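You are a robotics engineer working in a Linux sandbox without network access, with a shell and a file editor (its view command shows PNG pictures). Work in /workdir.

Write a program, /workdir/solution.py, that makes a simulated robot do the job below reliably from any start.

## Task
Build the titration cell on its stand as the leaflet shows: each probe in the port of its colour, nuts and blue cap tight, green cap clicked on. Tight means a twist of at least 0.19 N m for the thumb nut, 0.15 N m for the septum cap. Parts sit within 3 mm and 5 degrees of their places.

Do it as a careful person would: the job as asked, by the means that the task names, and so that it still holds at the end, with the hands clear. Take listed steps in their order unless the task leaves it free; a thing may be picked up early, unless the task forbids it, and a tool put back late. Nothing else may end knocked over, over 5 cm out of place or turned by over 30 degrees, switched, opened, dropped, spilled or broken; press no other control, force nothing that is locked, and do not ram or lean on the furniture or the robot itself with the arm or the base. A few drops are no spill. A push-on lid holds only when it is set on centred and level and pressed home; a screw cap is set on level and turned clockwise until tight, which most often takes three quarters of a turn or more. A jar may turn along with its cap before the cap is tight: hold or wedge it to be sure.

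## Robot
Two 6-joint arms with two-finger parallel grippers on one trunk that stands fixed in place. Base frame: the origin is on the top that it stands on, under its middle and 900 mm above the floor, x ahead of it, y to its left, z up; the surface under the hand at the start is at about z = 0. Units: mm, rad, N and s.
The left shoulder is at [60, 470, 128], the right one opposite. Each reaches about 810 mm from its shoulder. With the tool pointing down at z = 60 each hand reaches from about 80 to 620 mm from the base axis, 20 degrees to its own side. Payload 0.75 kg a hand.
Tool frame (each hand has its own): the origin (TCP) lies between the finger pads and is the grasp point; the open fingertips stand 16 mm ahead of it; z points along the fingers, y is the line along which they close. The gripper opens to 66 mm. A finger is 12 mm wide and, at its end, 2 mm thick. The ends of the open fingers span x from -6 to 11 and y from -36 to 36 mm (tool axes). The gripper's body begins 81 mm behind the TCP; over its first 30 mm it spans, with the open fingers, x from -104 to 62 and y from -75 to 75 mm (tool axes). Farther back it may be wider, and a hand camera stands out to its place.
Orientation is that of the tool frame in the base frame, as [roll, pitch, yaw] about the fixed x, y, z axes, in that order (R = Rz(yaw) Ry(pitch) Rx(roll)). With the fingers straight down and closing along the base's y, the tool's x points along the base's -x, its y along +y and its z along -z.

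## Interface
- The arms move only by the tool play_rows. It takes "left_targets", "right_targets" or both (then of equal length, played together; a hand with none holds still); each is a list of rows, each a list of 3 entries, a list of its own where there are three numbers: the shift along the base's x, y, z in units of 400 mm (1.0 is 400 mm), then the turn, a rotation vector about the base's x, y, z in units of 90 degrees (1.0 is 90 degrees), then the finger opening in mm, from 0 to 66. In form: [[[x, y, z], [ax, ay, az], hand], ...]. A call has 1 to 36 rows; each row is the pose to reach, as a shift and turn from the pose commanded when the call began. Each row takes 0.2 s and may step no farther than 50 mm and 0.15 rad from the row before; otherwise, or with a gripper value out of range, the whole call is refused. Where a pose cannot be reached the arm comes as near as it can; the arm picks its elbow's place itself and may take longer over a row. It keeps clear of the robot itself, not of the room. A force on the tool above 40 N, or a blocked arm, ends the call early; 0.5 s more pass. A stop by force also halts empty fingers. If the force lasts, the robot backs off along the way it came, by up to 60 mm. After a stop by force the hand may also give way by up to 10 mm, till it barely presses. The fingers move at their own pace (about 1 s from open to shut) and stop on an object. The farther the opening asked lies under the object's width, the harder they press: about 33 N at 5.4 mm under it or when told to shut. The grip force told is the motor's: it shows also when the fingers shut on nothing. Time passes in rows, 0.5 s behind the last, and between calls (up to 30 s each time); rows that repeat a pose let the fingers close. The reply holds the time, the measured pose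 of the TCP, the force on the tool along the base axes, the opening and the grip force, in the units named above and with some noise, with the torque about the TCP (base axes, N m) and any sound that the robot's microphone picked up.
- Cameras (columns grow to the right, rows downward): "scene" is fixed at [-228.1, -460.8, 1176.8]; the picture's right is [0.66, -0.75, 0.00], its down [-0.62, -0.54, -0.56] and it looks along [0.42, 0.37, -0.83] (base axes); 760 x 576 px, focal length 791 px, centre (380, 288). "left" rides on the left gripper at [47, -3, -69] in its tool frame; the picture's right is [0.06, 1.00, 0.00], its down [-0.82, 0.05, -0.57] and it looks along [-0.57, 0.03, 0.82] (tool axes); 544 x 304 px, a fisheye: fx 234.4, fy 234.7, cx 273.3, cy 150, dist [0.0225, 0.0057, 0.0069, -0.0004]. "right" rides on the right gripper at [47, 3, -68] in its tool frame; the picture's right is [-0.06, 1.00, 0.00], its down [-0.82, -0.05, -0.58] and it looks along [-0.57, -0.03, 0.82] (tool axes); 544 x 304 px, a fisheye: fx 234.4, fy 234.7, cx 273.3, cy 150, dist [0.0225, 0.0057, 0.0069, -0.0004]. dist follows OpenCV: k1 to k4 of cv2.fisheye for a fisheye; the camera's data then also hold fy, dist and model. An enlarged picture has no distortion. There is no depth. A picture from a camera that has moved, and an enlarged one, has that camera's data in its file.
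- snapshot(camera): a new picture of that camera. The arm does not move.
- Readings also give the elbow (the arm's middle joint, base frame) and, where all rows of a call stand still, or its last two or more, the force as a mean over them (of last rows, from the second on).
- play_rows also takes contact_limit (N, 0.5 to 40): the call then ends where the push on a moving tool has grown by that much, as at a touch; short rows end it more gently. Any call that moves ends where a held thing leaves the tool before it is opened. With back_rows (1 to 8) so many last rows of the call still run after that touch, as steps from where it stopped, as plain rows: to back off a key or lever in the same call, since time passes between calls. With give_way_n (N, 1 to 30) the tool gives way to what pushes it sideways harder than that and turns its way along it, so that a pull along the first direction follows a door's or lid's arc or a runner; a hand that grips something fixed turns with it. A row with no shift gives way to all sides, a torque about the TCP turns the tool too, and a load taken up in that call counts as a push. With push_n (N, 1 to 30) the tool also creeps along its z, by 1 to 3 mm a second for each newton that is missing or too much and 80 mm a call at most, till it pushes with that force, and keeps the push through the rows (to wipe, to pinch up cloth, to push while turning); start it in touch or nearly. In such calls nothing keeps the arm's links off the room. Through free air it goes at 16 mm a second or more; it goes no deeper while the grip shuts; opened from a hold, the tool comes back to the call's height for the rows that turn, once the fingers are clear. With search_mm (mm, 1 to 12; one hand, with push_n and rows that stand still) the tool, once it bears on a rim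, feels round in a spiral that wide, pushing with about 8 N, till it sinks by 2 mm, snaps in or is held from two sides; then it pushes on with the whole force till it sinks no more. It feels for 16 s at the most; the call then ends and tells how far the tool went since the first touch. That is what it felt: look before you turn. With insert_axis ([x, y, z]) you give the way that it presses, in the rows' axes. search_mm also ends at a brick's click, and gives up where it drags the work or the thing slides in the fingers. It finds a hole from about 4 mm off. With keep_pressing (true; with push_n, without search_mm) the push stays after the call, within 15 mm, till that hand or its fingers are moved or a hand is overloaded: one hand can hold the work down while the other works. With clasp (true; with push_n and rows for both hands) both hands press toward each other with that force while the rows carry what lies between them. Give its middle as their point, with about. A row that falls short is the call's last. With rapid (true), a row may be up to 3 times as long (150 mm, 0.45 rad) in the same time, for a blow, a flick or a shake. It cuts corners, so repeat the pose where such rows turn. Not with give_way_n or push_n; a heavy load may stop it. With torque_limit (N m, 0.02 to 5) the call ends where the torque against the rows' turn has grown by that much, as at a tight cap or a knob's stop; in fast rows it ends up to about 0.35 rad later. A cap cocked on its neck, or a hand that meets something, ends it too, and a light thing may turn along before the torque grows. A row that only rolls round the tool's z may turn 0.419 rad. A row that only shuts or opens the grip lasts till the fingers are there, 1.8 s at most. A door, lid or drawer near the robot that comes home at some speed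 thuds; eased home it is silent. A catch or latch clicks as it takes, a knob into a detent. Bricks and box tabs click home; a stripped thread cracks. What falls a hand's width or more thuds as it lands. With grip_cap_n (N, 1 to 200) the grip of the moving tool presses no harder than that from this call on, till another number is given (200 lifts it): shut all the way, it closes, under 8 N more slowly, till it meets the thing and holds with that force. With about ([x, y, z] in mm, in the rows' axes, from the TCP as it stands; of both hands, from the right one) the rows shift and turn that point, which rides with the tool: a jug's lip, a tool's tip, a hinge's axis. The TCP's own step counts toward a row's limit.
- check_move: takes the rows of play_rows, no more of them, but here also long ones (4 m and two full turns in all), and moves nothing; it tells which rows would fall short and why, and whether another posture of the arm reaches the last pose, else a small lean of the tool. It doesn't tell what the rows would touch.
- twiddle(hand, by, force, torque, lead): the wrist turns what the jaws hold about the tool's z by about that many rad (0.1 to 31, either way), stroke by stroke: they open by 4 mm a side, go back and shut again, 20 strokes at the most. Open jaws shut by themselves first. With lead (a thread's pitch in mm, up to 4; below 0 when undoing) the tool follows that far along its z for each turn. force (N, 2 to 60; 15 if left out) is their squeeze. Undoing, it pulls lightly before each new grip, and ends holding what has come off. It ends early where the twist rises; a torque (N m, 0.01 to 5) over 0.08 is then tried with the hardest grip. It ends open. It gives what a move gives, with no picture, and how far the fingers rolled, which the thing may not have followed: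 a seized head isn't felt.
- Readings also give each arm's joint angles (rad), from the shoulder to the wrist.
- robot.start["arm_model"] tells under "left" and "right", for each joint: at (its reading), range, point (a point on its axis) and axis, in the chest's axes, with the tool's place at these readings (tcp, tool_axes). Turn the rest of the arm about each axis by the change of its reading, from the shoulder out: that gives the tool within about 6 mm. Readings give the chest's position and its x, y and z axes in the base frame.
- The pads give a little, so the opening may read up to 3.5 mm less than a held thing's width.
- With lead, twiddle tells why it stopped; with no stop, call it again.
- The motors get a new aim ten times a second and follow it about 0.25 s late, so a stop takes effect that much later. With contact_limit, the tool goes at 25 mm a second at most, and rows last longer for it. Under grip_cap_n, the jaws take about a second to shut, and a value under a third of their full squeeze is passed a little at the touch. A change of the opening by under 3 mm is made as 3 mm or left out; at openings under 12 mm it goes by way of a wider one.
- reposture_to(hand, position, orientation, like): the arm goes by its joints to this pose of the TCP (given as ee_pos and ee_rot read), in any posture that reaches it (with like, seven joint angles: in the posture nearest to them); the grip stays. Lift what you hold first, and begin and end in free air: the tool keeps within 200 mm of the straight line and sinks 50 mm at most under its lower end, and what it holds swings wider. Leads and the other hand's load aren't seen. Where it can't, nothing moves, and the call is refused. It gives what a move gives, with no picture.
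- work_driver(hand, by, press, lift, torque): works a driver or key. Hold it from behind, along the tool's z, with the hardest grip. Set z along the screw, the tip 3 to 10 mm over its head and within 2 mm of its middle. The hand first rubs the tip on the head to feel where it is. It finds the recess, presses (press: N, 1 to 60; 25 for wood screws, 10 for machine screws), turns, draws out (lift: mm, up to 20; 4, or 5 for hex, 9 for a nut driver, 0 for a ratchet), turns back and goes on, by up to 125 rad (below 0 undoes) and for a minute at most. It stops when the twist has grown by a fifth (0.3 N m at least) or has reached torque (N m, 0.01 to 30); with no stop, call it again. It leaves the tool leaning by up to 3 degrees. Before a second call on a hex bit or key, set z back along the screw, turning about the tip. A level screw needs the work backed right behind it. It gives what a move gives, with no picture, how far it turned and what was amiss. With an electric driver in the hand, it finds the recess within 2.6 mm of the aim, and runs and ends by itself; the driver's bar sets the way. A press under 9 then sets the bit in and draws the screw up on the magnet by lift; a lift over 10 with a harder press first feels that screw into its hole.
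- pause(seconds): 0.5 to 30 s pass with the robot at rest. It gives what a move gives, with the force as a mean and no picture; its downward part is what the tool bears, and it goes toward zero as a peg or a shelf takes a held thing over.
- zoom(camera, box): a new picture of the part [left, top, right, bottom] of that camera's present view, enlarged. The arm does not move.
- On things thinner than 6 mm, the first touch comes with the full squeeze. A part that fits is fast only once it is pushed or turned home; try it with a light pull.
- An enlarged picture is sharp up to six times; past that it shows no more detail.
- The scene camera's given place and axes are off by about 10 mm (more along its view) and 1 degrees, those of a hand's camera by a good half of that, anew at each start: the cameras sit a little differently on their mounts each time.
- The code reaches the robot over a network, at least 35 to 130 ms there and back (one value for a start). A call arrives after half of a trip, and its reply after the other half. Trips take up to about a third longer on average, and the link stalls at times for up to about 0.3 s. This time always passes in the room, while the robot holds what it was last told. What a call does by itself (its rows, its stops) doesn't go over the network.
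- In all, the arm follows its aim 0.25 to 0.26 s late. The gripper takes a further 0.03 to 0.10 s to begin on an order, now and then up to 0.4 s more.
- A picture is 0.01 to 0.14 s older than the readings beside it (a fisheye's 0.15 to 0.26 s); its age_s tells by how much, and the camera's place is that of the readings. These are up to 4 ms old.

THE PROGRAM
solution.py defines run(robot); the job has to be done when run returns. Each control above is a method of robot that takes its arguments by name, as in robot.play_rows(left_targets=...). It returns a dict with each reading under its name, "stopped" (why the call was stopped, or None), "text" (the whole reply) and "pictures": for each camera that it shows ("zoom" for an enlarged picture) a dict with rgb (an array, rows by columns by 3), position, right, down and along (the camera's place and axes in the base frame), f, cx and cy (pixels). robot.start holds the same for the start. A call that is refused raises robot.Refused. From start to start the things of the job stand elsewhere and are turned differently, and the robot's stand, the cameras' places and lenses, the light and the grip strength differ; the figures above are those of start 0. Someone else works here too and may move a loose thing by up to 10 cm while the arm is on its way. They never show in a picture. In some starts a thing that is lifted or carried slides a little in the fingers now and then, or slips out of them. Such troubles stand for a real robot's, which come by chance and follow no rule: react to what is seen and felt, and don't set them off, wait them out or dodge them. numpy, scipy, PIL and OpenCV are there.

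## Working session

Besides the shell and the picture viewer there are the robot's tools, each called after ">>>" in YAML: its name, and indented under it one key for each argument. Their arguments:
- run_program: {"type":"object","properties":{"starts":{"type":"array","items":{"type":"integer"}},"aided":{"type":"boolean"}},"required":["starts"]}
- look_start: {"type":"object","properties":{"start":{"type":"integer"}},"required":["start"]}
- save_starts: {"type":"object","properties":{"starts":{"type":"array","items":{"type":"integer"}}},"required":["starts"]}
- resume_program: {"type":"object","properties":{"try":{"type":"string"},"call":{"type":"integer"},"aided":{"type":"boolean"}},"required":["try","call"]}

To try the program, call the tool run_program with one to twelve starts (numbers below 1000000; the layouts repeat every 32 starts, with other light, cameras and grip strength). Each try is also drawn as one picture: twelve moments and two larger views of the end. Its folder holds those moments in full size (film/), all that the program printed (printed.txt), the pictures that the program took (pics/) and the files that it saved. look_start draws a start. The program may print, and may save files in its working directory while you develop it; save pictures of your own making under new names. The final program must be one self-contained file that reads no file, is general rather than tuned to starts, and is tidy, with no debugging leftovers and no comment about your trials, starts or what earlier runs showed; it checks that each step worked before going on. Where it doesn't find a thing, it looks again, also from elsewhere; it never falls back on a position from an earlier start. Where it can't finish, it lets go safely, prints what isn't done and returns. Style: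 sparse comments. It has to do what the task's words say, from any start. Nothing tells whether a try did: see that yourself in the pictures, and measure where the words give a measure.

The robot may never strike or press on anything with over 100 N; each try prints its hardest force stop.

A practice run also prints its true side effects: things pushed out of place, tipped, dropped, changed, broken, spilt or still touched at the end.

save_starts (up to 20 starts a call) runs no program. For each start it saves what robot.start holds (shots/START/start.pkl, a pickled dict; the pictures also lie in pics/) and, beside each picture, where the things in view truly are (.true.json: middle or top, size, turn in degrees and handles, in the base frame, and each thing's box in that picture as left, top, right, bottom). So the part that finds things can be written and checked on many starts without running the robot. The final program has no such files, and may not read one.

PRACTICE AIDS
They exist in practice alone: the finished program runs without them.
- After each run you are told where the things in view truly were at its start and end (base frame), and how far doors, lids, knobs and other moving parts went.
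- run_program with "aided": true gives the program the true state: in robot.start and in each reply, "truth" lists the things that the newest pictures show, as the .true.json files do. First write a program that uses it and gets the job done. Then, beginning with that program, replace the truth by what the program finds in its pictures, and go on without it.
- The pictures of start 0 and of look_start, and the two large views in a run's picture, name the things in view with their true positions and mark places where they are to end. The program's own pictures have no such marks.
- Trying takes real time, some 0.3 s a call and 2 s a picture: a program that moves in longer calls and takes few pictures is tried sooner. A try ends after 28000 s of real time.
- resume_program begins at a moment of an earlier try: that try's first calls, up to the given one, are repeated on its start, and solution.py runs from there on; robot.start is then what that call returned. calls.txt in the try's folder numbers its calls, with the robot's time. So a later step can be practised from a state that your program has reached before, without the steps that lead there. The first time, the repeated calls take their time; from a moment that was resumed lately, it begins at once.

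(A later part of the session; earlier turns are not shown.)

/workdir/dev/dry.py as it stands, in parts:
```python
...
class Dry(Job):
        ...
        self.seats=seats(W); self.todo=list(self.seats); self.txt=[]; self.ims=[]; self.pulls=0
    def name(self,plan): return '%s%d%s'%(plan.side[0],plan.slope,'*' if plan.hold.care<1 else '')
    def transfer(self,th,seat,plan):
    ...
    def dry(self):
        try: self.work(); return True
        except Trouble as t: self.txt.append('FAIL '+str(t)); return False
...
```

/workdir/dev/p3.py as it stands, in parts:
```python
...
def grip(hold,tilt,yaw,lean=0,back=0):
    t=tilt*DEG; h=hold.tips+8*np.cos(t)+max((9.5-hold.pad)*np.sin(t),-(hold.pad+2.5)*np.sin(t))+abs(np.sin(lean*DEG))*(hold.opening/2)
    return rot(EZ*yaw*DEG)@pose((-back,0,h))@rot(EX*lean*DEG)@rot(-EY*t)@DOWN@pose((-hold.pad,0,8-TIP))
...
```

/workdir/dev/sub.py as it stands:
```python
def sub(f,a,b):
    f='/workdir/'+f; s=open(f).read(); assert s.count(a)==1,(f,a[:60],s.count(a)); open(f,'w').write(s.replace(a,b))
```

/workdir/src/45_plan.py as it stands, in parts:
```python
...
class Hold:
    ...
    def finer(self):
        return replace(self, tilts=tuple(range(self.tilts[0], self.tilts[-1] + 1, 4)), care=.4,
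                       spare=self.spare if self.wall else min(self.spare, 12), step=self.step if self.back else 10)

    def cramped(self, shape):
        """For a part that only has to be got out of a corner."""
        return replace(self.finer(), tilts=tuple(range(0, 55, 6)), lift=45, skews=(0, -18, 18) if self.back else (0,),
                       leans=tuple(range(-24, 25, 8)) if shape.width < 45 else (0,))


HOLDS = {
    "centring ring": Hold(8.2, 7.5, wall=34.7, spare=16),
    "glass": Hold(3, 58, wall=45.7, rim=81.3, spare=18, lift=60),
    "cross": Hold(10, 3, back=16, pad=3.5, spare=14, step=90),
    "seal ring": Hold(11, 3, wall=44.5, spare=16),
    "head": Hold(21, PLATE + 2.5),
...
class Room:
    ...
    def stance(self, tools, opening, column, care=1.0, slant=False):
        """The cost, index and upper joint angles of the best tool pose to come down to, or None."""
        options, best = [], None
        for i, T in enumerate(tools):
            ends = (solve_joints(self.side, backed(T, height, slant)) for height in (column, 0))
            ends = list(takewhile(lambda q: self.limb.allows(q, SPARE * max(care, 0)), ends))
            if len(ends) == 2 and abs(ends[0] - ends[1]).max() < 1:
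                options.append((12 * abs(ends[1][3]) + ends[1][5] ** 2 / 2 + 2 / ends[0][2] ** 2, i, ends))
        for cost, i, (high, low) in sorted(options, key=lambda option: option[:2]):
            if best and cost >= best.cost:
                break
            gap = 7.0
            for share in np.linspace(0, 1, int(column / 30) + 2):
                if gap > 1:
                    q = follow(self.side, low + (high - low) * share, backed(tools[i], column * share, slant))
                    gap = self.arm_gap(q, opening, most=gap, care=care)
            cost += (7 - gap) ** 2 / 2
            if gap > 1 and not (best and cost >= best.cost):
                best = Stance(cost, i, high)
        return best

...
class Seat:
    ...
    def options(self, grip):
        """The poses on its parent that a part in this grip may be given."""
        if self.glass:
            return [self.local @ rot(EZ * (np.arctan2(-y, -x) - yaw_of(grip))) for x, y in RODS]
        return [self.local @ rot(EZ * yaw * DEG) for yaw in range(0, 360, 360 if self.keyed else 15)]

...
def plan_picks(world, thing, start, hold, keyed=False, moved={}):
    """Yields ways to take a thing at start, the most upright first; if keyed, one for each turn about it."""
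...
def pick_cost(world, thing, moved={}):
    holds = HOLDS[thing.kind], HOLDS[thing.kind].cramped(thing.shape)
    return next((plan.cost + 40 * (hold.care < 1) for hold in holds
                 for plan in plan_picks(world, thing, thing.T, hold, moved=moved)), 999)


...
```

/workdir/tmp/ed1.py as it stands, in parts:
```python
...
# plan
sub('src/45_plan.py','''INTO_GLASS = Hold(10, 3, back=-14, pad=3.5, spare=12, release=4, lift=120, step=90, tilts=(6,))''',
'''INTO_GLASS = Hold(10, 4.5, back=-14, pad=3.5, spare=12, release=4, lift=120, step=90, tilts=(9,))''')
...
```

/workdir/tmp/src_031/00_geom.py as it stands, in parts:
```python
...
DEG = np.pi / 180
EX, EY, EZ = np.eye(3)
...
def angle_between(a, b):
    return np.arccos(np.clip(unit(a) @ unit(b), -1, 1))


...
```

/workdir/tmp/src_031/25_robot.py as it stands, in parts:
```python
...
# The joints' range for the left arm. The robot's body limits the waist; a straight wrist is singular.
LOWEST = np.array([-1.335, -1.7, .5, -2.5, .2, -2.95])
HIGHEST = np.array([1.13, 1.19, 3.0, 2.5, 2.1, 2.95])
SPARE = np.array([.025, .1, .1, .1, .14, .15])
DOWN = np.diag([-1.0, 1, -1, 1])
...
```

```bash
cd /workdir/dev; cat > e.py <<'E'
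from sub import sub
P='src/45_plan.py'
sub('src/25_robot.py','LOWEST = np.array([-1.335, -1.7, .5,','LOWEST = np.array([-1.335, -1.7, .4,')
sub('src/25_robot.py','SPARE = np.array([.025, .1, .1,','SPARE = np.array([.025, .1, .2,')
sub(P,'''                options.append((12 * abs(ends[1][3]) + ends[1][5] ** 2 / 2 + 2 / ends[0][2] ** 2, i, ends))
''','''                stretched = 200 * max(0, .78 - ends[0][2]) ** 2
                options.append((12 * abs(ends[1][3]) + ends[1][5] ** 2 / 2 + stretched, i, ends))
''')
sub(P,'''        return replace(self.finer(), tilts=tuple(range(0, 55, 6)), lift=45, skews=(0, -18, 18) if self.back else (0,),
                       leans=tuple(range(-24, 25, 8)) if shape.width < 45 else (0,))''','''        return replace(self.finer(), tilts=(*range(0, 48, 6), 48, 51, 54, 57), lift=45,
                       skews=(0, -18, 18) if self.back else (0,),
                       leans=tuple(range(-24, 25, 8)) if shape.width < 45 else (0,))''')
sub(P,'''    holds = HOLDS[thing.kind], HOLDS[thing.kind].cramped(thing.shape)
    return next((plan.cost + 40 * (hold.care < 1) for hold in holds
                 for plan in plan_picks(world, thing, thing.T, hold, moved=moved)), 999)
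''','''    holds = HOLDS[thing.kind], HOLDS[thing.kind].cramped(thing.shape)
    return next((plan.cost + 40 * (hold.care < 1) for hold in holds
                 for plan in plan_picks(world, thing, thing.T, hold, moved=moved)), 999)
''')
sub('dev/dry.py',"""'*' if plan.hold.care<1 else '')""","""'*%d'%np.round(angle_between(plan.grip[:3,2],-EZ)/DEG) if plan.hold.care<1 else '')""")
E
python e.py;  (python dry.py 3 15 1000:1006 > ../tmp/d1.txt 2>&1 & python dry.py 4 17 100:110 1006:1010 > ../tmp/d2.txt 2>&1; wait); cat ../tmp/d1.txt ../tmp/d2.txt
```

```text
3 (hea:r0) (sea:r0) (gla:r40) (nut:r12) D-75,-90r33 D-50,-70r24 D-52,-60r24 D-60,-60r24 cen:r12 gla:r0 cro:r13 sea:r0 hea:r0 nut:r12@r nut:r0@r (nut:l0) nut:r0@r (sep:l66*30) sep:r0 blu:r12@r (gre:r0) R-80,-144l0@48 dry:r24 dra:r12 dos:r33 ele:r45 gre:r0 R83,130l0@48 31s
15 (cen:r0) (gla:r0) (sep:r24) D-90,-40r33 D-90,-30r24 D-90,-45r24 cen:r12 gla:r0 (cro:l12) cro:r13 sea:r12 hea:r0 (nut:l33) nut:r0@r (nut:l12) nut:r0@r (nut:l12) nut:r0@r sep:r0 (blu:l12) blu:r0@r R-48,-96l0@-2 dry:r24 dra:r12 dos:r33 ele:r40 (gre:l0) gre:r0 R45,92l0@-2 18s
1000 (hea:r0) (cen:r0) (gla:r40) (nut:r33) D-90,-35r33 D-90,-37r24 D-90,-45r24 cen:r12 gla:r0 (cro:l12) cro:r13 sea:r0 hea:r0 nut:r12@r nut:r0@r (nut:l12) nut:r0@r (sep:l12) sep:r0 (blu:l40) blu:r0@r R-80,-144l0@48 dra:r12 dry:r24 dos:r33 ele:r40 (gre:l12) gre:r0 R79,143l0@48 16s
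1001 (hea:r0) (gla:r0) (nut:r12) D-40,-90r24 D-52,-60r24 D-60,-60r24 cen:r12 gla:r0 (cro:l45) cro:r13 sea:r12 hea:r0 nut:r12@r nut:r0@r nut:r33@r (sep:r48*48) sep:r0 (blu:l24) blu:r0@r R-32,-96l0@48 ele:r40 dra:r12 dry:r24 dos:r33 (gre:l45) (gre:l52*37) gre:r12 R31,98l0@48 49s
1002 (cen:r0) (gla:r0) (nut:r33) (nut:r12) D-90,-30r33 D-90,-37r24 D-90,-30r24 cen:r12 gla:r0 cro:r13 sea:r0 hea:r0 nut:r0@r (nut:l12) nut:r0@r nut:r0@r (sep:l45) sep:r0 (blu:l24) blu:r0@r (gre:r24) R-32,-96l0@-2 dry:r12 dra:r12 dos:r33 ele:r40 (gre:l12) gre:r12 R28,101l0@-2 17s
1003 (cen:r0) (gre:r0) D-70,-70r33 D-75,-67r24 D-75,-75r24 cen:r12 gla:r45 (cro:l33) cro:r13 sea:r12 hea:r0 nut:l45@r (nut:l24) nut:r0@r (nut:l40) nut:r0@r (sep:l12) sep:r0 (blu:l12) blu:r0@r R-64,-176l0@-2 ele:r40*40 dra:r12 dry:r24 dos:r33 gre:r0 R58,173l0@-2 17s
1004 (hea:r0) (cen:r0) (nut:r24) D-90,-20r24 D-82,-37r24 D-90,-45r24 cen:r12 gla:r33 (cro:l12) cro:r13 sea:r0 hea:r0 nut:r0@r (nut:l12) nut:r0@r (nut:l48*48) nut:r0@r (sep:l45) sep:r0 (blu:l48*48) blu:r0@r (gre:l45) R-80,-112l0@-2 dra:r12 dry:r24 dos:r33 ele:r45 (gre:l0) gre:r0 R79,113l0@-2 16s
1005 (hea:r0) (gla:r0) D-35,-95r24 D-45,-75r24 D-60,-60r24 cen:r12 gla:r0 (cro:l33) cro:r13 sea:r0 hea:r0 nut:r0@r (nut:l24) nut:r0@r (nut:l24) nut:r0@r (sep:l24) sep:r0 (blu:l24) blu:r0@r (gre:l24) R-48,-112l0@-2 dry:r24 dra:r12 dos:r33 ele:r45 (gre:l33) gre:r0 R50,104l0@-2 18s
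4 (hea:r0) (cen:r0) (gla:r0) D-37,-97r24 D-60,-45r24 cen:r12 gla:r0 (cro:l76*51) cro:r13 sea:r12 hea:r0 nut:r24@r (nut:l24) nut:r0@r (nut:l24) nut:r0@r sep:r12 (blu:l24) blu:r0@r (gre:l12) R-64,-96l0@-2 dos:r33 dry:r12 dra:r12 ele:r45 (gre:l24) gre:r12 R70,96l0@-2 18s
17 (cen:r0) (nut:r24) D-70,-75r40 D-67,-75r24 D-75,-60r24 cen:r12 (gla:r48*48) gla:r0 (cro:r12) cro:r13 sea:r24 hea:r0 nut:l45@r nut:r0@r (nut:l24) nut:r0@r (sep:l24) sep:r0 (blu:l24) blu:r0@r R-64,-192l0@-2 dos:r33 ele:r45 dra:r12 dry:r24 (gre:l24) (gre:r12*12) gre:r0 R65,195l0@-2 35s
100 D0,90l24 cen:l12 gla:l0 (cro:r0) cro:l13 sea:l0 hea:l0 nut:l0@l nut:l24@l nut:l33@l (sep:r33) sep:l0 blu:l24@l R-16,64r0@48 dos:l33 dra:l12 dry:l24 ele:l40 gre:l24 R12,-66r0@48 10s
101 cen:l12 gla:l0 (cro:r0) cro:l13 sea:l0 hea:l0 nut:l24@l (nut:r0) nut:l12@l nut:r24@l sep:l0 blu:l33@l dry:l33 dra:l24 dos:l45 ele:r52 gre:l0 8s
102 cen:l12 gla:l0 (cro:r24) (cro:r33) cro:l13 sea:l0 hea:l0 nut:l24@l nut:r33@l nut:r0@l sep:r24 blu:r24@l ele:r24 dos:r40 dry:r33 dra:r24 gre:r33 9s
103 (hea:r0) (cen:r0) (cro:r0) D-95,-20r33 D-82,-37r24 D-90,-45r24 cen:r12 gla:r40 cro:r13 sea:r0 hea:r0 nut:r0@r (nut:l33) nut:r0@r (nut:l24) nut:r0@r sep:r40 (blu:l12) blu:r0@r R-80,-128l0@48 dra:r12 dry:r12 dos:r33 ele:r40 (gre:l42*42) gre:r0 R82,130l0@48 19s
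104 (hea:r0) (gla:r0) (blu:r0) D-45,-95r24 D-45,-82r24 D-60,-60r24 cen:r12 gla:r0 (cro:l45*36) cro:r13 sea:r24 hea:r0 nut:r12@r (nut:l24) nut:r0@r (nut:l24) nut:r0@r sep:r24 blu:r0@r R-64,-112l0@-2 dra:r12 dry:r24 dos:r33 ele:r58 (gre:l30*30) gre:r12 R55,113l0@-2 23s
105 cen:l12 gla:l0 (cro:r0) cro:l13 sea:l0 hea:l0 nut:l0@l nut:l0@l nut:l0@l sep:l24 blu:l0@l dra:l24 dry:l33 dos:l40 ele:r52 (gre:r0) gre:l0 8s
106 cen:l12 gla:l0 (cro:l12) cro:l13 sea:l0 hea:l0 nut:l0@l nut:r45@l nut:r24@l sep:l0 blu:l24@l dry:l40 dra:l33 dos:l52 ele:r45 gre:l40 8s
107 (gla:l0) (blu:l24) D-30,105l24 cen:r12 gla:l0 cro:r13 sea:l0 hea:l0 nut:r0@r nut:r24@l nut:r24@l sep:r24 blu:l24@l dra:r33 ele:r24 dos:r33 dry:r12 gre:r12 10s
108 D30,60l24 cen:l12 gla:l0 (cro:r24) cro:l13 sea:l0 hea:l0 nut:l24@l nut:l12@l (nut:r12) nut:l0@l sep:l0 blu:l0@l R-80,32r0@-2 dos:l33 dra:l12 dry:l24 ele:l40 gre:r45 R71,-27r0@-2 7s
109 cen:l12 gla:l0 (cro:l24) cro:l13 sea:l0 hea:l0 (nut:r12) nut:l0@l nut:l24@l nut:r24@l sep:l0 blu:r45@l dra:l24 dry:l33 dos:l40 ele:r52 (gre:r24) gre:l0 7s
1006 (cen:r0) (gla:r0) D-90,-35r33 D-90,-37r24 D-90,-60r24 cen:r12 gla:r0 (cro:l0) cro:r13 sea:r0 hea:r0 (nut:l0) nut:r0@r (nut:l12) nut:r0@r (nut:l24) nut:r0@r sep:r0 (blu:l12) blu:r0@r (gre:l0) R-48,-96l0@-2 dry:r12 dra:r0 dos:r24 ele:r40 (gre:l33) gre:r0 R49,103l0@-2 17s
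1007 (cen:r0) D-65,-80r40 D-75,-75r24 D-75,-75r24 cen:r12 gla:r45 (cro:l12) cro:r13 sea:r12 hea:r0 (nut:l12) nut:r0@r (nut:l24) nut:r0@r (nut:l24) nut:r0@r (sep:l12) sep:r0 (blu:l12) blu:r0@r R-64,-192l0@-2 ele:r44*44 dra:r12 dry:r24 dos:r33 (gre:l24) gre:r12 R69,186l0@-2 17s
1008 (hea:r0) (cen:r0) (gla:r40) (sep:r24) (nut:r12) D-85,-40r33 D-90,-37r24 D-90,-45r24 cen:r12 gla:r0 cro:r13 sea:r0 hea:r0 (nut:l40) nut:r0@r nut:r0@r (nut:l12) nut:r0@r sep:r0 blu:r24@r R-80,-144l0@-2 dra:r12 dry:r24 dos:r33 ele:r45 (gre:l12) gre:r0 R81,145l0@-2 14s
1009 (cen:r0) (gla:r0) (gre:r0) D-37,-82r24 D-60,-60r24 cen:r12 gla:r0 (cro:l12) cro:r13 sea:r0 hea:r0 nut:r12@r nut:r12@r (nut:l24) nut:r0@r (sep:l33) sep:r0 blu:r33@r R-64,-80l0@-2 dos:r33 dry:r24 dra:r12 ele:r45 gre:r0 R61,75l0@-2 13s
```

```bash
cd /workdir && ls && ls dev src && wc -l src/* && cat dev/build.py
```

```text
dev
mont.py
pics
runs
shots
solution.py
src
start0
tmp
dev:
a5.py
a6.py
base0.py
build.py
c1.pkl
c1.py
c2.py
c3.pkl
c3.py
cl.py
coll.pkl
coll.py
cross.py
d1.py
d2.py
d3.py
d4.py
d4pose.py
dims.py
dry.py
e.py
e1.py
e2.py
e3.py
e4.py
e5.py
e6.py
e7.py
e8.py
f1.py
g1.py
g2.py
g3.py
g4.pkl
g4.py
g5.py
g6.py
guard.pkl
h1.py
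h2.py
h3.py
hx.py
k1.py
lay.py
lay2.py
lg.sh
lib.py
log.py
m0.py
m1.py
m2.py
m3.py
p1.py
p2.py
p3.py
p4.py
p5.py
p6.py
p7.py
q1.py
rp.py
rx.py
scenecams.pkl
slides.py
sm.sh
stack.py
sub.py
t1.py
t10.py
t2.py
t3.py
t4.py
t5.py
t6.py
t7.py
t8.py
t9.py
torq.py
v1.py
v2.py
v3.py
vis0.py
worlds.pkl
worlds.py
x1.pkl
x1.py
x2.py
x3.py
x4.py
y1.py
y2.py

src:
00_geom.py
10_shapes.py
15_parts.py
20_vision.py
25_robot.py
30_belief.py
35_world.py
40_arm.py
45_plan.py
50_job.py
90_run.py
   100 src/00_geom.py
   150 src/10_shapes.py
    78 src/15_parts.py
   168 src/20_vision.py
   130 src/25_robot.py
    89 src/30_belief.py
   339 src/35_world.py
   196 src/40_arm.py
   556 src/45_plan.py
   532 src/50_job.py
     8 src/90_run.py
  2346 total
"""usage: build.py [extra dev files or python statements...]   (none: the clean program)"""
import sys,glob
parts=[open(f).read().strip('\n') for f in sorted(glob.glob('/workdir/src/[0-9]*.py'))]+[open('/workdir/dev/'+f).read() if f.endswith('.py') else f for f in sys.argv[1:]]
open('/workdir/solution.py','w').write('\n\n\n'.join(parts)+'\n')
```

```bash
cd /workdir && cat src/50_job.py
```

```text
# ---------------------------------------------------------------- looking

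Sight = namedtuple("Sight", "seen missed")
WIDE = [100, 0, 444, 150]
TILES = [[x, y, x + 380, y + 288] for x, y in ((90, 30), (330, 130), (60, 200), (290, 288))]
# Views of the table from a hand: radius, bearing, height, tilt and roll.
OUTLOOKS = [(280, 10, 315, 0, 40), (450, -5, 340, 30, 0), (320, -35, 315, 0, -70),
            (450, -40, 340, 30, 0), (450, -72, 340, 25, 0), (300, -70, 315, 0, 70)]
PARKED = 240, 60, 315


def outlook(side, radius, bearing, z, tilt=0, roll=0):
    return posture(side, radius, bearing * DEG * SIDES[side], z, tilt * DEG, roll * DEG * SIDES[side])


def box_of(thing, T=None, grow=0.0):
    corners = thing.shape.corners
    return carry(thing.T if T is None else T, list(product(*zip(corners.min(0) - grow, corners.max(0) + grow))))


def cells_around(place):
    return np.array([(place[0] + x, place[1] + y, 0) for x in (-45, 45) for y in (-45, 45)])


class Lookout:
    """Takes pictures and moves the arms through free air."""

    def __init__(self, robot):
        self.robot, self.world = robot, World()
        self.arms = {side: Arm(robot, limb) for side, limb in self.world.limbs.items()}
        self.lenses, self.chance = robot.start["pictures"], np.random.default_rng(0)

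    def look(self, source, box=None):
        """Takes a picture and tells which known things it shows, or fails to show, in their places."""
        world = self.world
        if box is None:
            world.take_in(source, self.robot.snapshot(camera=source)["pictures"][source])
        else:
            world.take_in(source, self.robot.zoom(camera=source, box=box)["pictures"]["zoom"])
        if source in self.arms and not self.arms[source].held:
            world.see_fingers()
        matches = world.track_all().items()
        return Sight({thing for thing, match in matches if match.seen},
                     {thing for thing, match in matches if match.missed})

    def look_at(self, source, *points):
        lens, scene = self.lenses[source], source == "scene"
        points = carry(inv((self.world.scene if scene else self.world.limbs[source].mount).T), np.vstack(points))
        angle = np.arccos(unit(points)[:, 2:])
        uv = unit(points[:, :2]) * (np.tan(angle) if scene else angle) * lens["f"] + (lens["cx"], lens["cy"])
        bounds = np.array([(0, 0), (760, 576)] if scene else [(80, 0), (464, 220)])
        half = np.clip(np.ptp(uv, axis=0) / 2 + 8, 50, np.ptp(bounds, axis=0) / 2)
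        middle = np.clip((uv.min(0) + uv.max(0)) / 2, bounds[0] + half, bounds[1] - half)
        return self.look(source, [int(v) for v in (*(middle - half), *(middle + half))])

    def travel(self, arm, goal, opening=None):
        """Goes to a posture, once the other arm is out of the way."""
        for other in self.arms.values():
            if other is not arm:
                self.park(other)
        self.go(arm, goal, opening or arm.opening)

    def go(self, arm, goal, opening):
        arm.withdraw()
        other = next(other.limb for other in self.arms.values() if other is not arm)
        room, load = Room(self.world, arm.side, {arm.held: None}, other.bodies() + [(finger_shapes(66), other.T)]), None
        if arm.held:
            load = with_margin(carry(arm.held.local, arm.held.shape.surface(8)))
        way = room.route(arm.limb.angles, goal, max(opening, arm.limb.width), load)
        arm.opening = opening
        arm.go(*way)

    def park(self, arm):
        goal = outlook(arm.side, *PARKED)
        if joint_travel(arm.limb.angles, goal) > 100:
            self.go(arm, goal, arm.opening)

    def survey(self):
        """Finds all things and, from seeing them with each hand, the errors of the arms."""
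        world = self.world
        for side, arm in self.arms.items():
            arm.shift(EZ * (315 - arm.limb.T[2, 3]), step=30)
            arm.go(outlook(side, 280, -20, 315), outlook(side, *PARKED))
        for box in [None] + TILES:
            self.look("scene", box)
            if box is None:
                world.find_leaflet()
            world.discover_all()
        for side, arm in self.arms.items():
            for view in OUTLOOKS:
                arm.go(outlook(side, *view))
                self.look(side, WIDE)
                world.discover_all()
            arm.go(outlook(side, *PARKED))
        self.look("scene")
        world.leaflet_score -= .1
        world.find_leaflet()
        world.discover_all()
        views = self.views(TABLE.mean(0))
        while not all(thing.known for thing in world.things) and next(views, None):
            world.discover_all()

    def check_table(self):
        """Notices things that someone has moved."""
        for thing in self.look("scene").missed:
            if thing.parent is GROUND and thing not in self.look_at("scene", box_of(thing, grow=110)).seen:
                self.world.discover(thing, cells_around(thing.middle))

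    def views(self, place):
        """Takes one picture after another, first of the surroundings of a place and then of all."""
        yield self.look_at("scene", place + circle(170, 0, n=8))
        for side in sorted(SIDES, key=lambda side: reach(side, place)):
            arm = self.arms[side]
            goals = [outlook(side, *view + self.chance.uniform(-1, 1, 5) * (20, 4, 15, 6, 50)) for view in OUTLOOKS]
            for goal in sorted(filter(arm.limb.allows, goals), key=lambda q: norm(chain(side, q)[-1, :3, 3] - place)):
                with suppress(Trouble):
                    self.travel(arm, goal)
                    yield self.look(side, WIDE)
            self.park(arm)
            for box in TILES:
                yield self.look("scene", box)

    def find(self, thing):
        """Searches for a thing that is not where it was."""
        self.world.declare(thing, False)
        for _ in self.views(thing.middle):
            if self.world.recover(thing) or thing.kind not in SLOTS and self.world.discover(thing):
                return
        raise Trouble(f"the {thing.kind} cannot be found")

    def sight(self, arm, thing):
        """Looks at a thing with the hand's camera; it, or what it stands on, may have been moved meanwhile."""
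        tips = carry(arm.limb.tool.T, [(0, y * (arm.limb.width / 2 + 14), z) for y in (-1, 1) for z in (TIP, -10)])
        for grow in (8, 25, 40):
            sight = self.look_at(arm.side, box_of(thing, grow=grow), tips)
            if thing in sight.seen or thing.kind == "glass" and thing.fitted:
                return
            suspect = thing if self.world.marker(thing.base) in sight.seen else thing.base
            suspect.unsettle()
        if thing.parent is GROUND and thing in self.look_at("scene", box_of(thing, grow=60)).seen:
            return
        self.find(suspect)
        raise Trouble(f"the {thing.kind} was not where it had been")

    def locate_stand(self, arm):
        """Measures anew where the stand is, with the scene camera and a hand's."""
        stand = self.world["stand"]
        marker = self.world.marker(stand)
        for _ in range(3):
            sights = [self.look_at(source, box_of(stand, grow=30)) for source in ("scene", arm.side)]
            if any(marker in sight.seen for sight in sights):
                return
            stand.unsettle()
        self.find(stand)


# ---------------------------------------------------------------- handling parts

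class Hands(Lookout):
    def settle(self, arm, part, goal, within, any_yaw=False):
        """Steers part, a pose in the tool frame, till it is sideways within so many mm of the goal."""
        for _ in range(4):
            arm.steer(part, goal, any_yaw=any_yaw)
            miss = pose_miss(arm.limb.tool.T @ part, goal)
            if norm(miss[3:5]) < within and abs(miss[5]) < 1.6:
                return
        if norm(miss[3:]) > 8:
            raise Trouble("the hand does not get to its place")

    def approach(self, arm, thing, plan):
        """Brings the open fingers round a thing."""
        def above():
            room = room_for(self.world, arm.side, thing, thing.parent)
            return room.some_stance([thing.T @ grip], hold.opening, hold.lift).above

        hold, grip = plan.hold, plan.grip
        self.travel(arm, above(), hold.opening)
        self.sight(arm, thing)
        if joint_travel(arm.limb.angles, above()) > 45:
            raise Trouble(f"the {thing.kind} was not where it had been")
        arm.exit = EZ, (thing.T @ grip)[:3, 3] + EZ * hold.lift
        hover = min(thing.shape.height - hold.tips, 24) + 9
        arm.steer(inv(grip), pose(EZ * hover) @ thing.T, any_yaw=False, step=14)
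        self.sight(arm, thing)
        if norm((arm.limb.tool.T - thing.T @ grip)[:2, 3]) > 16:
            raise Trouble(f"the {thing.kind} was not where it had been")
        self.settle(arm, inv(grip), thing.T, 1.0)

    def pick(self, arm, thing, plan):
        self.approach(arm, thing, plan)
        if not arm.pinch(plan.hold):
            thing.unsettle()
            raise Trouble(f"the fingers missed the {thing.kind}")
        if thing.parent is GROUND:
            thing.origin = thing.T
        thing.attach(arm.limb.tool)
        if plan.hold.leans[1:]:
            thing.loosen(spread(4, 12 * (thing.shape.turn > 0), 2, 1))
        thing.loosen(spread(2.5, 2, 1, 1) if plan.hold.wall else spread(1, 3 * (thing.shape.turn > 0), .8, .5))
        arm.held, arm.held_width = thing, arm.limb.width

    def watch(self, arm, seat, source):
        """Measures where the held part sits in the fingers and where its seat is."""
        thing, base = arm.held, seat.parent.base
        thing.loosen(spread(.3, .2, .2, .2))
        for grow in (0, 12, 24):
            grow += 20 * (source == "scene")
            sight = self.look_at(source, box_of(thing, grow=grow + 6), box_of(thing, seat.T, grow + 22))
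            astray = base and self.world.marker(base) in sight.missed
            if not astray and (source == "scene" or thing not in sight.missed):
                return
            (base if astray else thing).unsettle()
        if astray:
            self.locate_stand(arm)

    def insert(self, arm, seat, hold):
        """Carries the held part to its seat and gets it past the mouth."""
        def goal(height):
            return pose(EZ * height) @ seat.parent.T @ local

        def lower(*heights, **more):
            arm.steer(thing.local, *map(goal, heights), any_yaw=any_yaw, **more)

        def entered():
            return not seat.mouth or thing.snapped or seat.offset(thing)[2] < seat.inside

        thing = arm.held
        any_yaw, options = not (seat.keyed or seat.glass), seat.options(inv(thing.local))
        arm.withdraw()
        self.check_table()
        for _ in range(3):
            stance = room_for(self.world, arm.side, thing, seat.parent).some_stance(
                [seat.parent.T @ local @ inv(thing.local) for local in options], hold.width + hold.release, seat.column)
            local, before = options[stance.index], seat.T[:3, 3]
            self.travel(arm, stance.above)
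            self.watch(arm, seat, arm.side)
            if norm(seat.T[:3, 3] - before) < 12 and norm((thing.T - seat.T)[:2, 3]) < 20:
                break
        if seat.parent is not GROUND:
            thing.haunts[seat.parent] = local
        arm.exit = EZ, arm.limb.tool.T[:3, 3]
        if seat.column > seat.mouth + 50:
            lower(seat.column - 5, 85 if seat.glass else seat.mouth + 28, step=16)
            self.watch(arm, seat, arm.side)
        for _ in range(3):
            lower(seat.mouth + 9)
            self.watch(arm, seat, "scene")
            self.watch(arm, seat, arm.side)
            self.settle(arm, thing.local, goal(seat.mouth + 3.5), .6, any_yaw)
            with suppress(Stopped):
                lower(max(seat.mouth - 7, -1), step=4, touch=True)
            if entered():
                return
            arm.press(arm.limb.angles, seat.push)
            if entered():
                return
            arm.feel_for_hole(8)
            if entered():
                return
            arm.shift(EZ * 10)
            thing.loosen(spread(2, 1 - any_yaw, 1, 1))
            seat.parent.base.loosen(spread(0, .5, 1, 0))
        raise Trouble(f"the {thing.kind} does not go in")

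    def place(self, arm, seat, hold):
        """Sets the held part into its seat, presses it home and lets go of it."""
        thing = arm.held
        if not seat.guides(thing):
            self.insert(arm, seat, hold)
        if seat.offset(thing)[2] > seat.slack + 1:
            with suppress(Stopped):
                arm.shift(-EZ * seat.offset(thing)[2], step=5, touch=True, contact_limit=20)
        start = arm.limb.angles
        for newtons in (seat.push, 32) if thing.kind == "green cap" else (seat.push,):
            if newtons and not thing.snapped:
                arm.press(start, newtons)
        height = seat.offset(thing)[2]
        arm.relax()
        arm.held = None
        thing.attach(seat.parent)
        arm.set_opening(hold.width + hold.release)
        if seat.parent is GROUND:
            thing.reset(GROUND, pose((*thing.T[:2, 3], seat.T[2, 3]), EZ * yaw_of(thing.T)),
                        spread(.5, 4 * (thing.shape.turn > 0), 2, .5))
        else:
            high = height / 2 * (height > seat.slack)
            thing.reset(seat.parent, pose((*seat.local[:2, 3], seat.local[2, 3] + high), EZ * yaw_of(thing.local)),
                        spread(.8, 3 * (thing.shape.turn > 0), seat.play, 1 + high))
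        if seat.glass:
            seat.glass.loosen(spread(0, 0, .8, 0))

    def inspect(self, arm, thing):
        """Looks how a part sits that has been let go. Glass hardly shows, nor does what lies in it."""
        arm.withdraw()
        for _ in range(3):
            sights = [self.look_at(source, box_of(thing, grow=30)) for source in (arm.side, "scene")]
            if any(thing in sight.seen for sight in sights) or thing.kind in ("glass", "cross"):
                return
            thing.loosen(spread(2, 0, 1.5, 4))
        if all(thing in sight.missed for sight in sights):
            self.find(thing)

    def put_away(self, arm, hold):
        """Sets the held part down in its slot of the rack, or on a free spot of the table."""
        thing = arm.held
        if thing.kind in SLOTS:
            seats = [slot_seat(self.world, thing.kind, thing.haunts[self.world["rack"]])] * 2
        else:
            spots = sorted(free_spots(self.world, thing, []),
                           key=lambda spot: max(reach(arm.side, spot[0]), 450) - 2 * min(spot[1], 70))
            seats = [Seat(thing.kind, GROUND, T, column=hold.lift, push=0)
                     for T in [thing.origin] + [pose(place) for place, _ in spots[:300:10]]]
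        for seat in seats:
            if arm.held:
                with suppress(Trouble):
                    self.place(arm, seat, hold)

    def transfer(self, thing, seat, plan):
        """Takes a thing to a seat; if that fails, it is put away again."""
        arm = self.arms[plan.side]
        try:
            self.pick(arm, thing, plan)
            self.place(arm, seat, plan.hold)
        except (Trouble, self.robot.Refused):
            if arm.held:
                self.put_away(arm, plan.hold)
            raise
        if thing.fitted and not seat.thread:
            self.inspect(arm, thing)

    def turn(self, thing, thread, turns, easy=0.0):
        """Screws a nut or cap down by so many turns or till it is tight. Returns whether it is."""
        if not thing.fitted:
            raise Trouble(f"the {thing.kind} has come off")
        plan = plan_turn(self.world, thing)
        arm = self.arms[plan.side]
        if arm.exit is None or norm(pose_miss(arm.limb.tool.T, thing.T @ plan.grip)[3:]) > 2.5 \
                or angle_between(arm.limb.tool.T[:3, 2], -thing.T[:3, 2]) > 2 * DEG:
            self.approach(arm, thing, plan)
        try:
            went, tight = arm.screw(plan.hold, thread, turns * 2 * np.pi, easy * 2 * np.pi)
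        except Trouble:
            arm.set_opening(plan.hold.opening)
            arm.withdraw()
            raise
        thing.local = thing.local @ pose(-EZ * thread.pitch * went / (2 * np.pi))
        thing.loosen(spread(0, 0, 0, .8))
        thing.base.loosen(spread(0, 3, 2, 0))
        arm.withdraw()
        self.locate_stand(arm)
        return tight

    def pull(self, drag):
        """Draws the stand over the table by one of its rods."""
        def foot():
            return pose(carry(stand.T, drag.rod))

        stand = self.world["stand"]
        shift, plan = plan_pull(self.world, drag.rod, drag.shift) or (None, None)
        if not plan:
            raise Trouble("there is no room to pull the stand")
        arm, before = self.arms[plan.side], foot()
        stance = Room(self.world, arm.side).some_stance([foot() @ plan.grip], ROD.opening, ROD.lift, slant=True)
        self.travel(arm, stance.above, ROD.opening)
        self.locate_stand(arm)
        if norm(foot() - before) > 12:
            raise Trouble("the stand was not where it had been")
        arm.exit = -arm.limb.tool.T[:3, 2], arm.limb.tool.T[:3, 3]
        arm.steer(np.eye(4), backed(foot() @ plan.grip, 25, True), any_yaw=False)
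        self.look_at(arm.side, box_of(stand))
        self.settle(arm, np.eye(4), foot() @ plan.grip, 1.5)
        if not arm.pinch(ROD):
            raise Trouble("the fingers missed the rod")
        start = arm.limb.tool.T[:3, 3]
        with suppress(Stopped):
            arm.haul(pulled(arm.side, foot(), shift) @ plan.grip, (6, 9, 12), 7)
        shift = (arm.limb.tool.T[:3, 3] - start) * (1, 1, 0)
        stand.reset(GROUND, trail(stand.T, drag.rod, shift, 200), spread(.15, 12, 14, .2))
        arm.relax()
        arm.set_opening(ROD.opening)
        arm.exit = -arm.limb.tool.T[:3, 2], backed(arm.limb.tool.T, ROD.lift, True)[:3, 3]
        arm.withdraw()
        self.locate_stand(arm)

    def slide(self, goal):
        """Slides the rack over the table by its bar."""
        rack, plan = self.world["rack"], plan_bar(self.world, goal)
        if not plan:
            raise Trouble("there is no room to slide the rack")
        arm = self.arms[plan.side]
        self.approach(arm, rack, plan)
        if not arm.pinch(BAR):
            raise Trouble("the fingers missed the rack")
        held = inv(arm.limb.tool.T) @ rack.T
        with suppress(Stopped):
            arm.haul(goal @ inv(held), (1.5, 3.5), 1.5)
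        arm.relax()
        T = arm.limb.tool.T @ held
        rack.reset(GROUND, pose((*T[:2, 3], 0), EZ * yaw_of(T)), spread(.15, 3, 5, .2))
        arm.set_opening(BAR.opening)
        arm.exit = EZ, arm.limb.tool.T[:3, 3] + EZ * BAR.lift
        arm.withdraw()
        self.sight(arm, rack)


# ---------------------------------------------------------------- the job

class Job(Hands):
    def __init__(self, robot):
        super().__init__(robot)
        self.seats = seats(self.world)
        self.todo = list(self.seats)

    def persist(self, step, tries):
        """Repeats a step till it tells that it is done."""
        reason = "a step has failed again and again"
        for _ in range(tries):
            try:
                if step():
                    return
            except (Trouble, self.robot.Refused) as trouble:
                reason = trouble
                if any(arm.held for arm in self.arms.values()):
                    break
        raise Trouble(reason)

    def need(self, *things):
        for thing in things:
            if not thing.known:
                self.find(thing)

    def clear_way(self, mover, drag):
        for thing in drag.blocking:
            avoid = [(mover.shape, T) for T in drag.swept]
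            move = plan_relay(self.world, thing, drag.swept[0][:3, 3], avoid=avoid)
            if not move:
                raise Trouble(f"the {thing.kind} cannot be cleared out of the {mover.kind}'s way")
            self.transfer(thing, *move)

    def bring_stand(self):
        """Pulls the stand, while it is empty, to where an upright hand can turn its nuts."""
        stand = self.world["stand"]
        self.need(stand, self.world["rack"])
        drag = site_room(self.world, stand.T) < 4 and plan_drag(self.world)
        if drag:
            self.clear_way(stand, drag)
            self.pull(drag)
        return not drag

    def bring_rack(self):
        """Slides the rack to where one hand can take each probe to its port."""
        rack = self.world["rack"]
        self.need(self.world["stand"], rack)
        drag = plan_slide(self.world, [seat.kind for seat in self.todo if seat.kind in SLOTS])
        if drag:
            self.clear_way(rack, drag)
            rack.origin = rack.T if rack.origin is None else rack.origin
            self.slide(drag.swept[0])
        return not drag

    def return_rack(self):
        rack = self.world["rack"]
        self.need(rack)
        if rack.origin is None or norm(pose_miss(rack.T, rack.origin) * (0, 0, 120, 1, 1, 0)) < 22:
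            return True
        self.slide(rack.origin)

    def fit(self, seat):
        """Brings a part to its seat and takes it again, twice at most, if it does not sit right.
        A nut or cap is screwed down, short of tight."""
        def step():
            self.need(seat.parent.base, thing.base, thing)
            if not thing.fitted:
                move = plan_move(self.world, thing, seat, plans)
                if not move:
                    thing.unsettle()
                    self.check_table()
                    raise Trouble(f"no arm can bring the {thing.kind} to its place")
                plans.append(move[1])
                self.transfer(thing, *move)
            elif not seat.has(thing):
                hold = plans[-1].hold
                retakes.append(plans[-1]._replace(hold=replace(hold, spare=hold.release + 1)))
                self.transfer(thing, seat, retakes[-1])
            if seat.thread and seat.has(thing):
                self.turn(thing, seat.thread, seat.thread.turns, seat.thread.turns - .6)
            nearly = thing.fitted and seat.offset(thing)[2] < seat.slack + 2 and thing.kind != "green cap"
            return seat.has(thing) or nearly and len(retakes) > 1

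        thing = min((t for t in self.world.things if t.kind == seat.kind and not t.fitted),
                    key=lambda t: (not t.known, norm(t.middle - seat.T[:3, 3])))
        plans, retakes = [], []
        self.persist(step, 10)
        return thing

    def fasten(self, last, thread):
        """Tightens all of a kind in turn, once the last is on, so that the head stays level."""
        others = [thing for thing in self.world.things if thing.kind == last.kind and thing is not last]
        if all(thing.fitted for thing in others):
            for thing in [last] + others + [last] * bool(others):
                self.persist(lambda: self.turn(thing, thread, 2.5), 5)

    def build(self):
        self.survey()
        self.work()

    def work(self):
        while self.todo:
            waiting = [seat for seat in self.todo if seat.kind in SLOTS]
            seat = self.todo[0]
            if seat is self.seats[0]:
                self.persist(self.bring_stand, 16)
            if seat in waiting:
                self.persist(self.bring_rack, 6)
                seat = plan_order(self.world, waiting)[0]
            thing = self.fit(seat)
            if seat.thread:
                self.fasten(thing, seat.thread)
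            self.todo.remove(seat)
        self.persist(self.return_rack, 5)

    def finish(self):
        """Takes the hands away, has a last look at the cell, and returns the seats that are not filled well."""
        for arm in self.arms.values():
            with suppress(Trouble, self.robot.Refused):
                if arm.held:
                    arm.set_opening(arm.limb.width + 8)
                self.park(arm)
        if self.world["stand"].known:
            self.look_at("scene", box_of(self.world["stand"], grow=70))
        return [seat for seat in self.seats if seat in self.todo
                or not any(seat.has(thing) for thing in self.world.things if thing.kind == seat.kind)]
```

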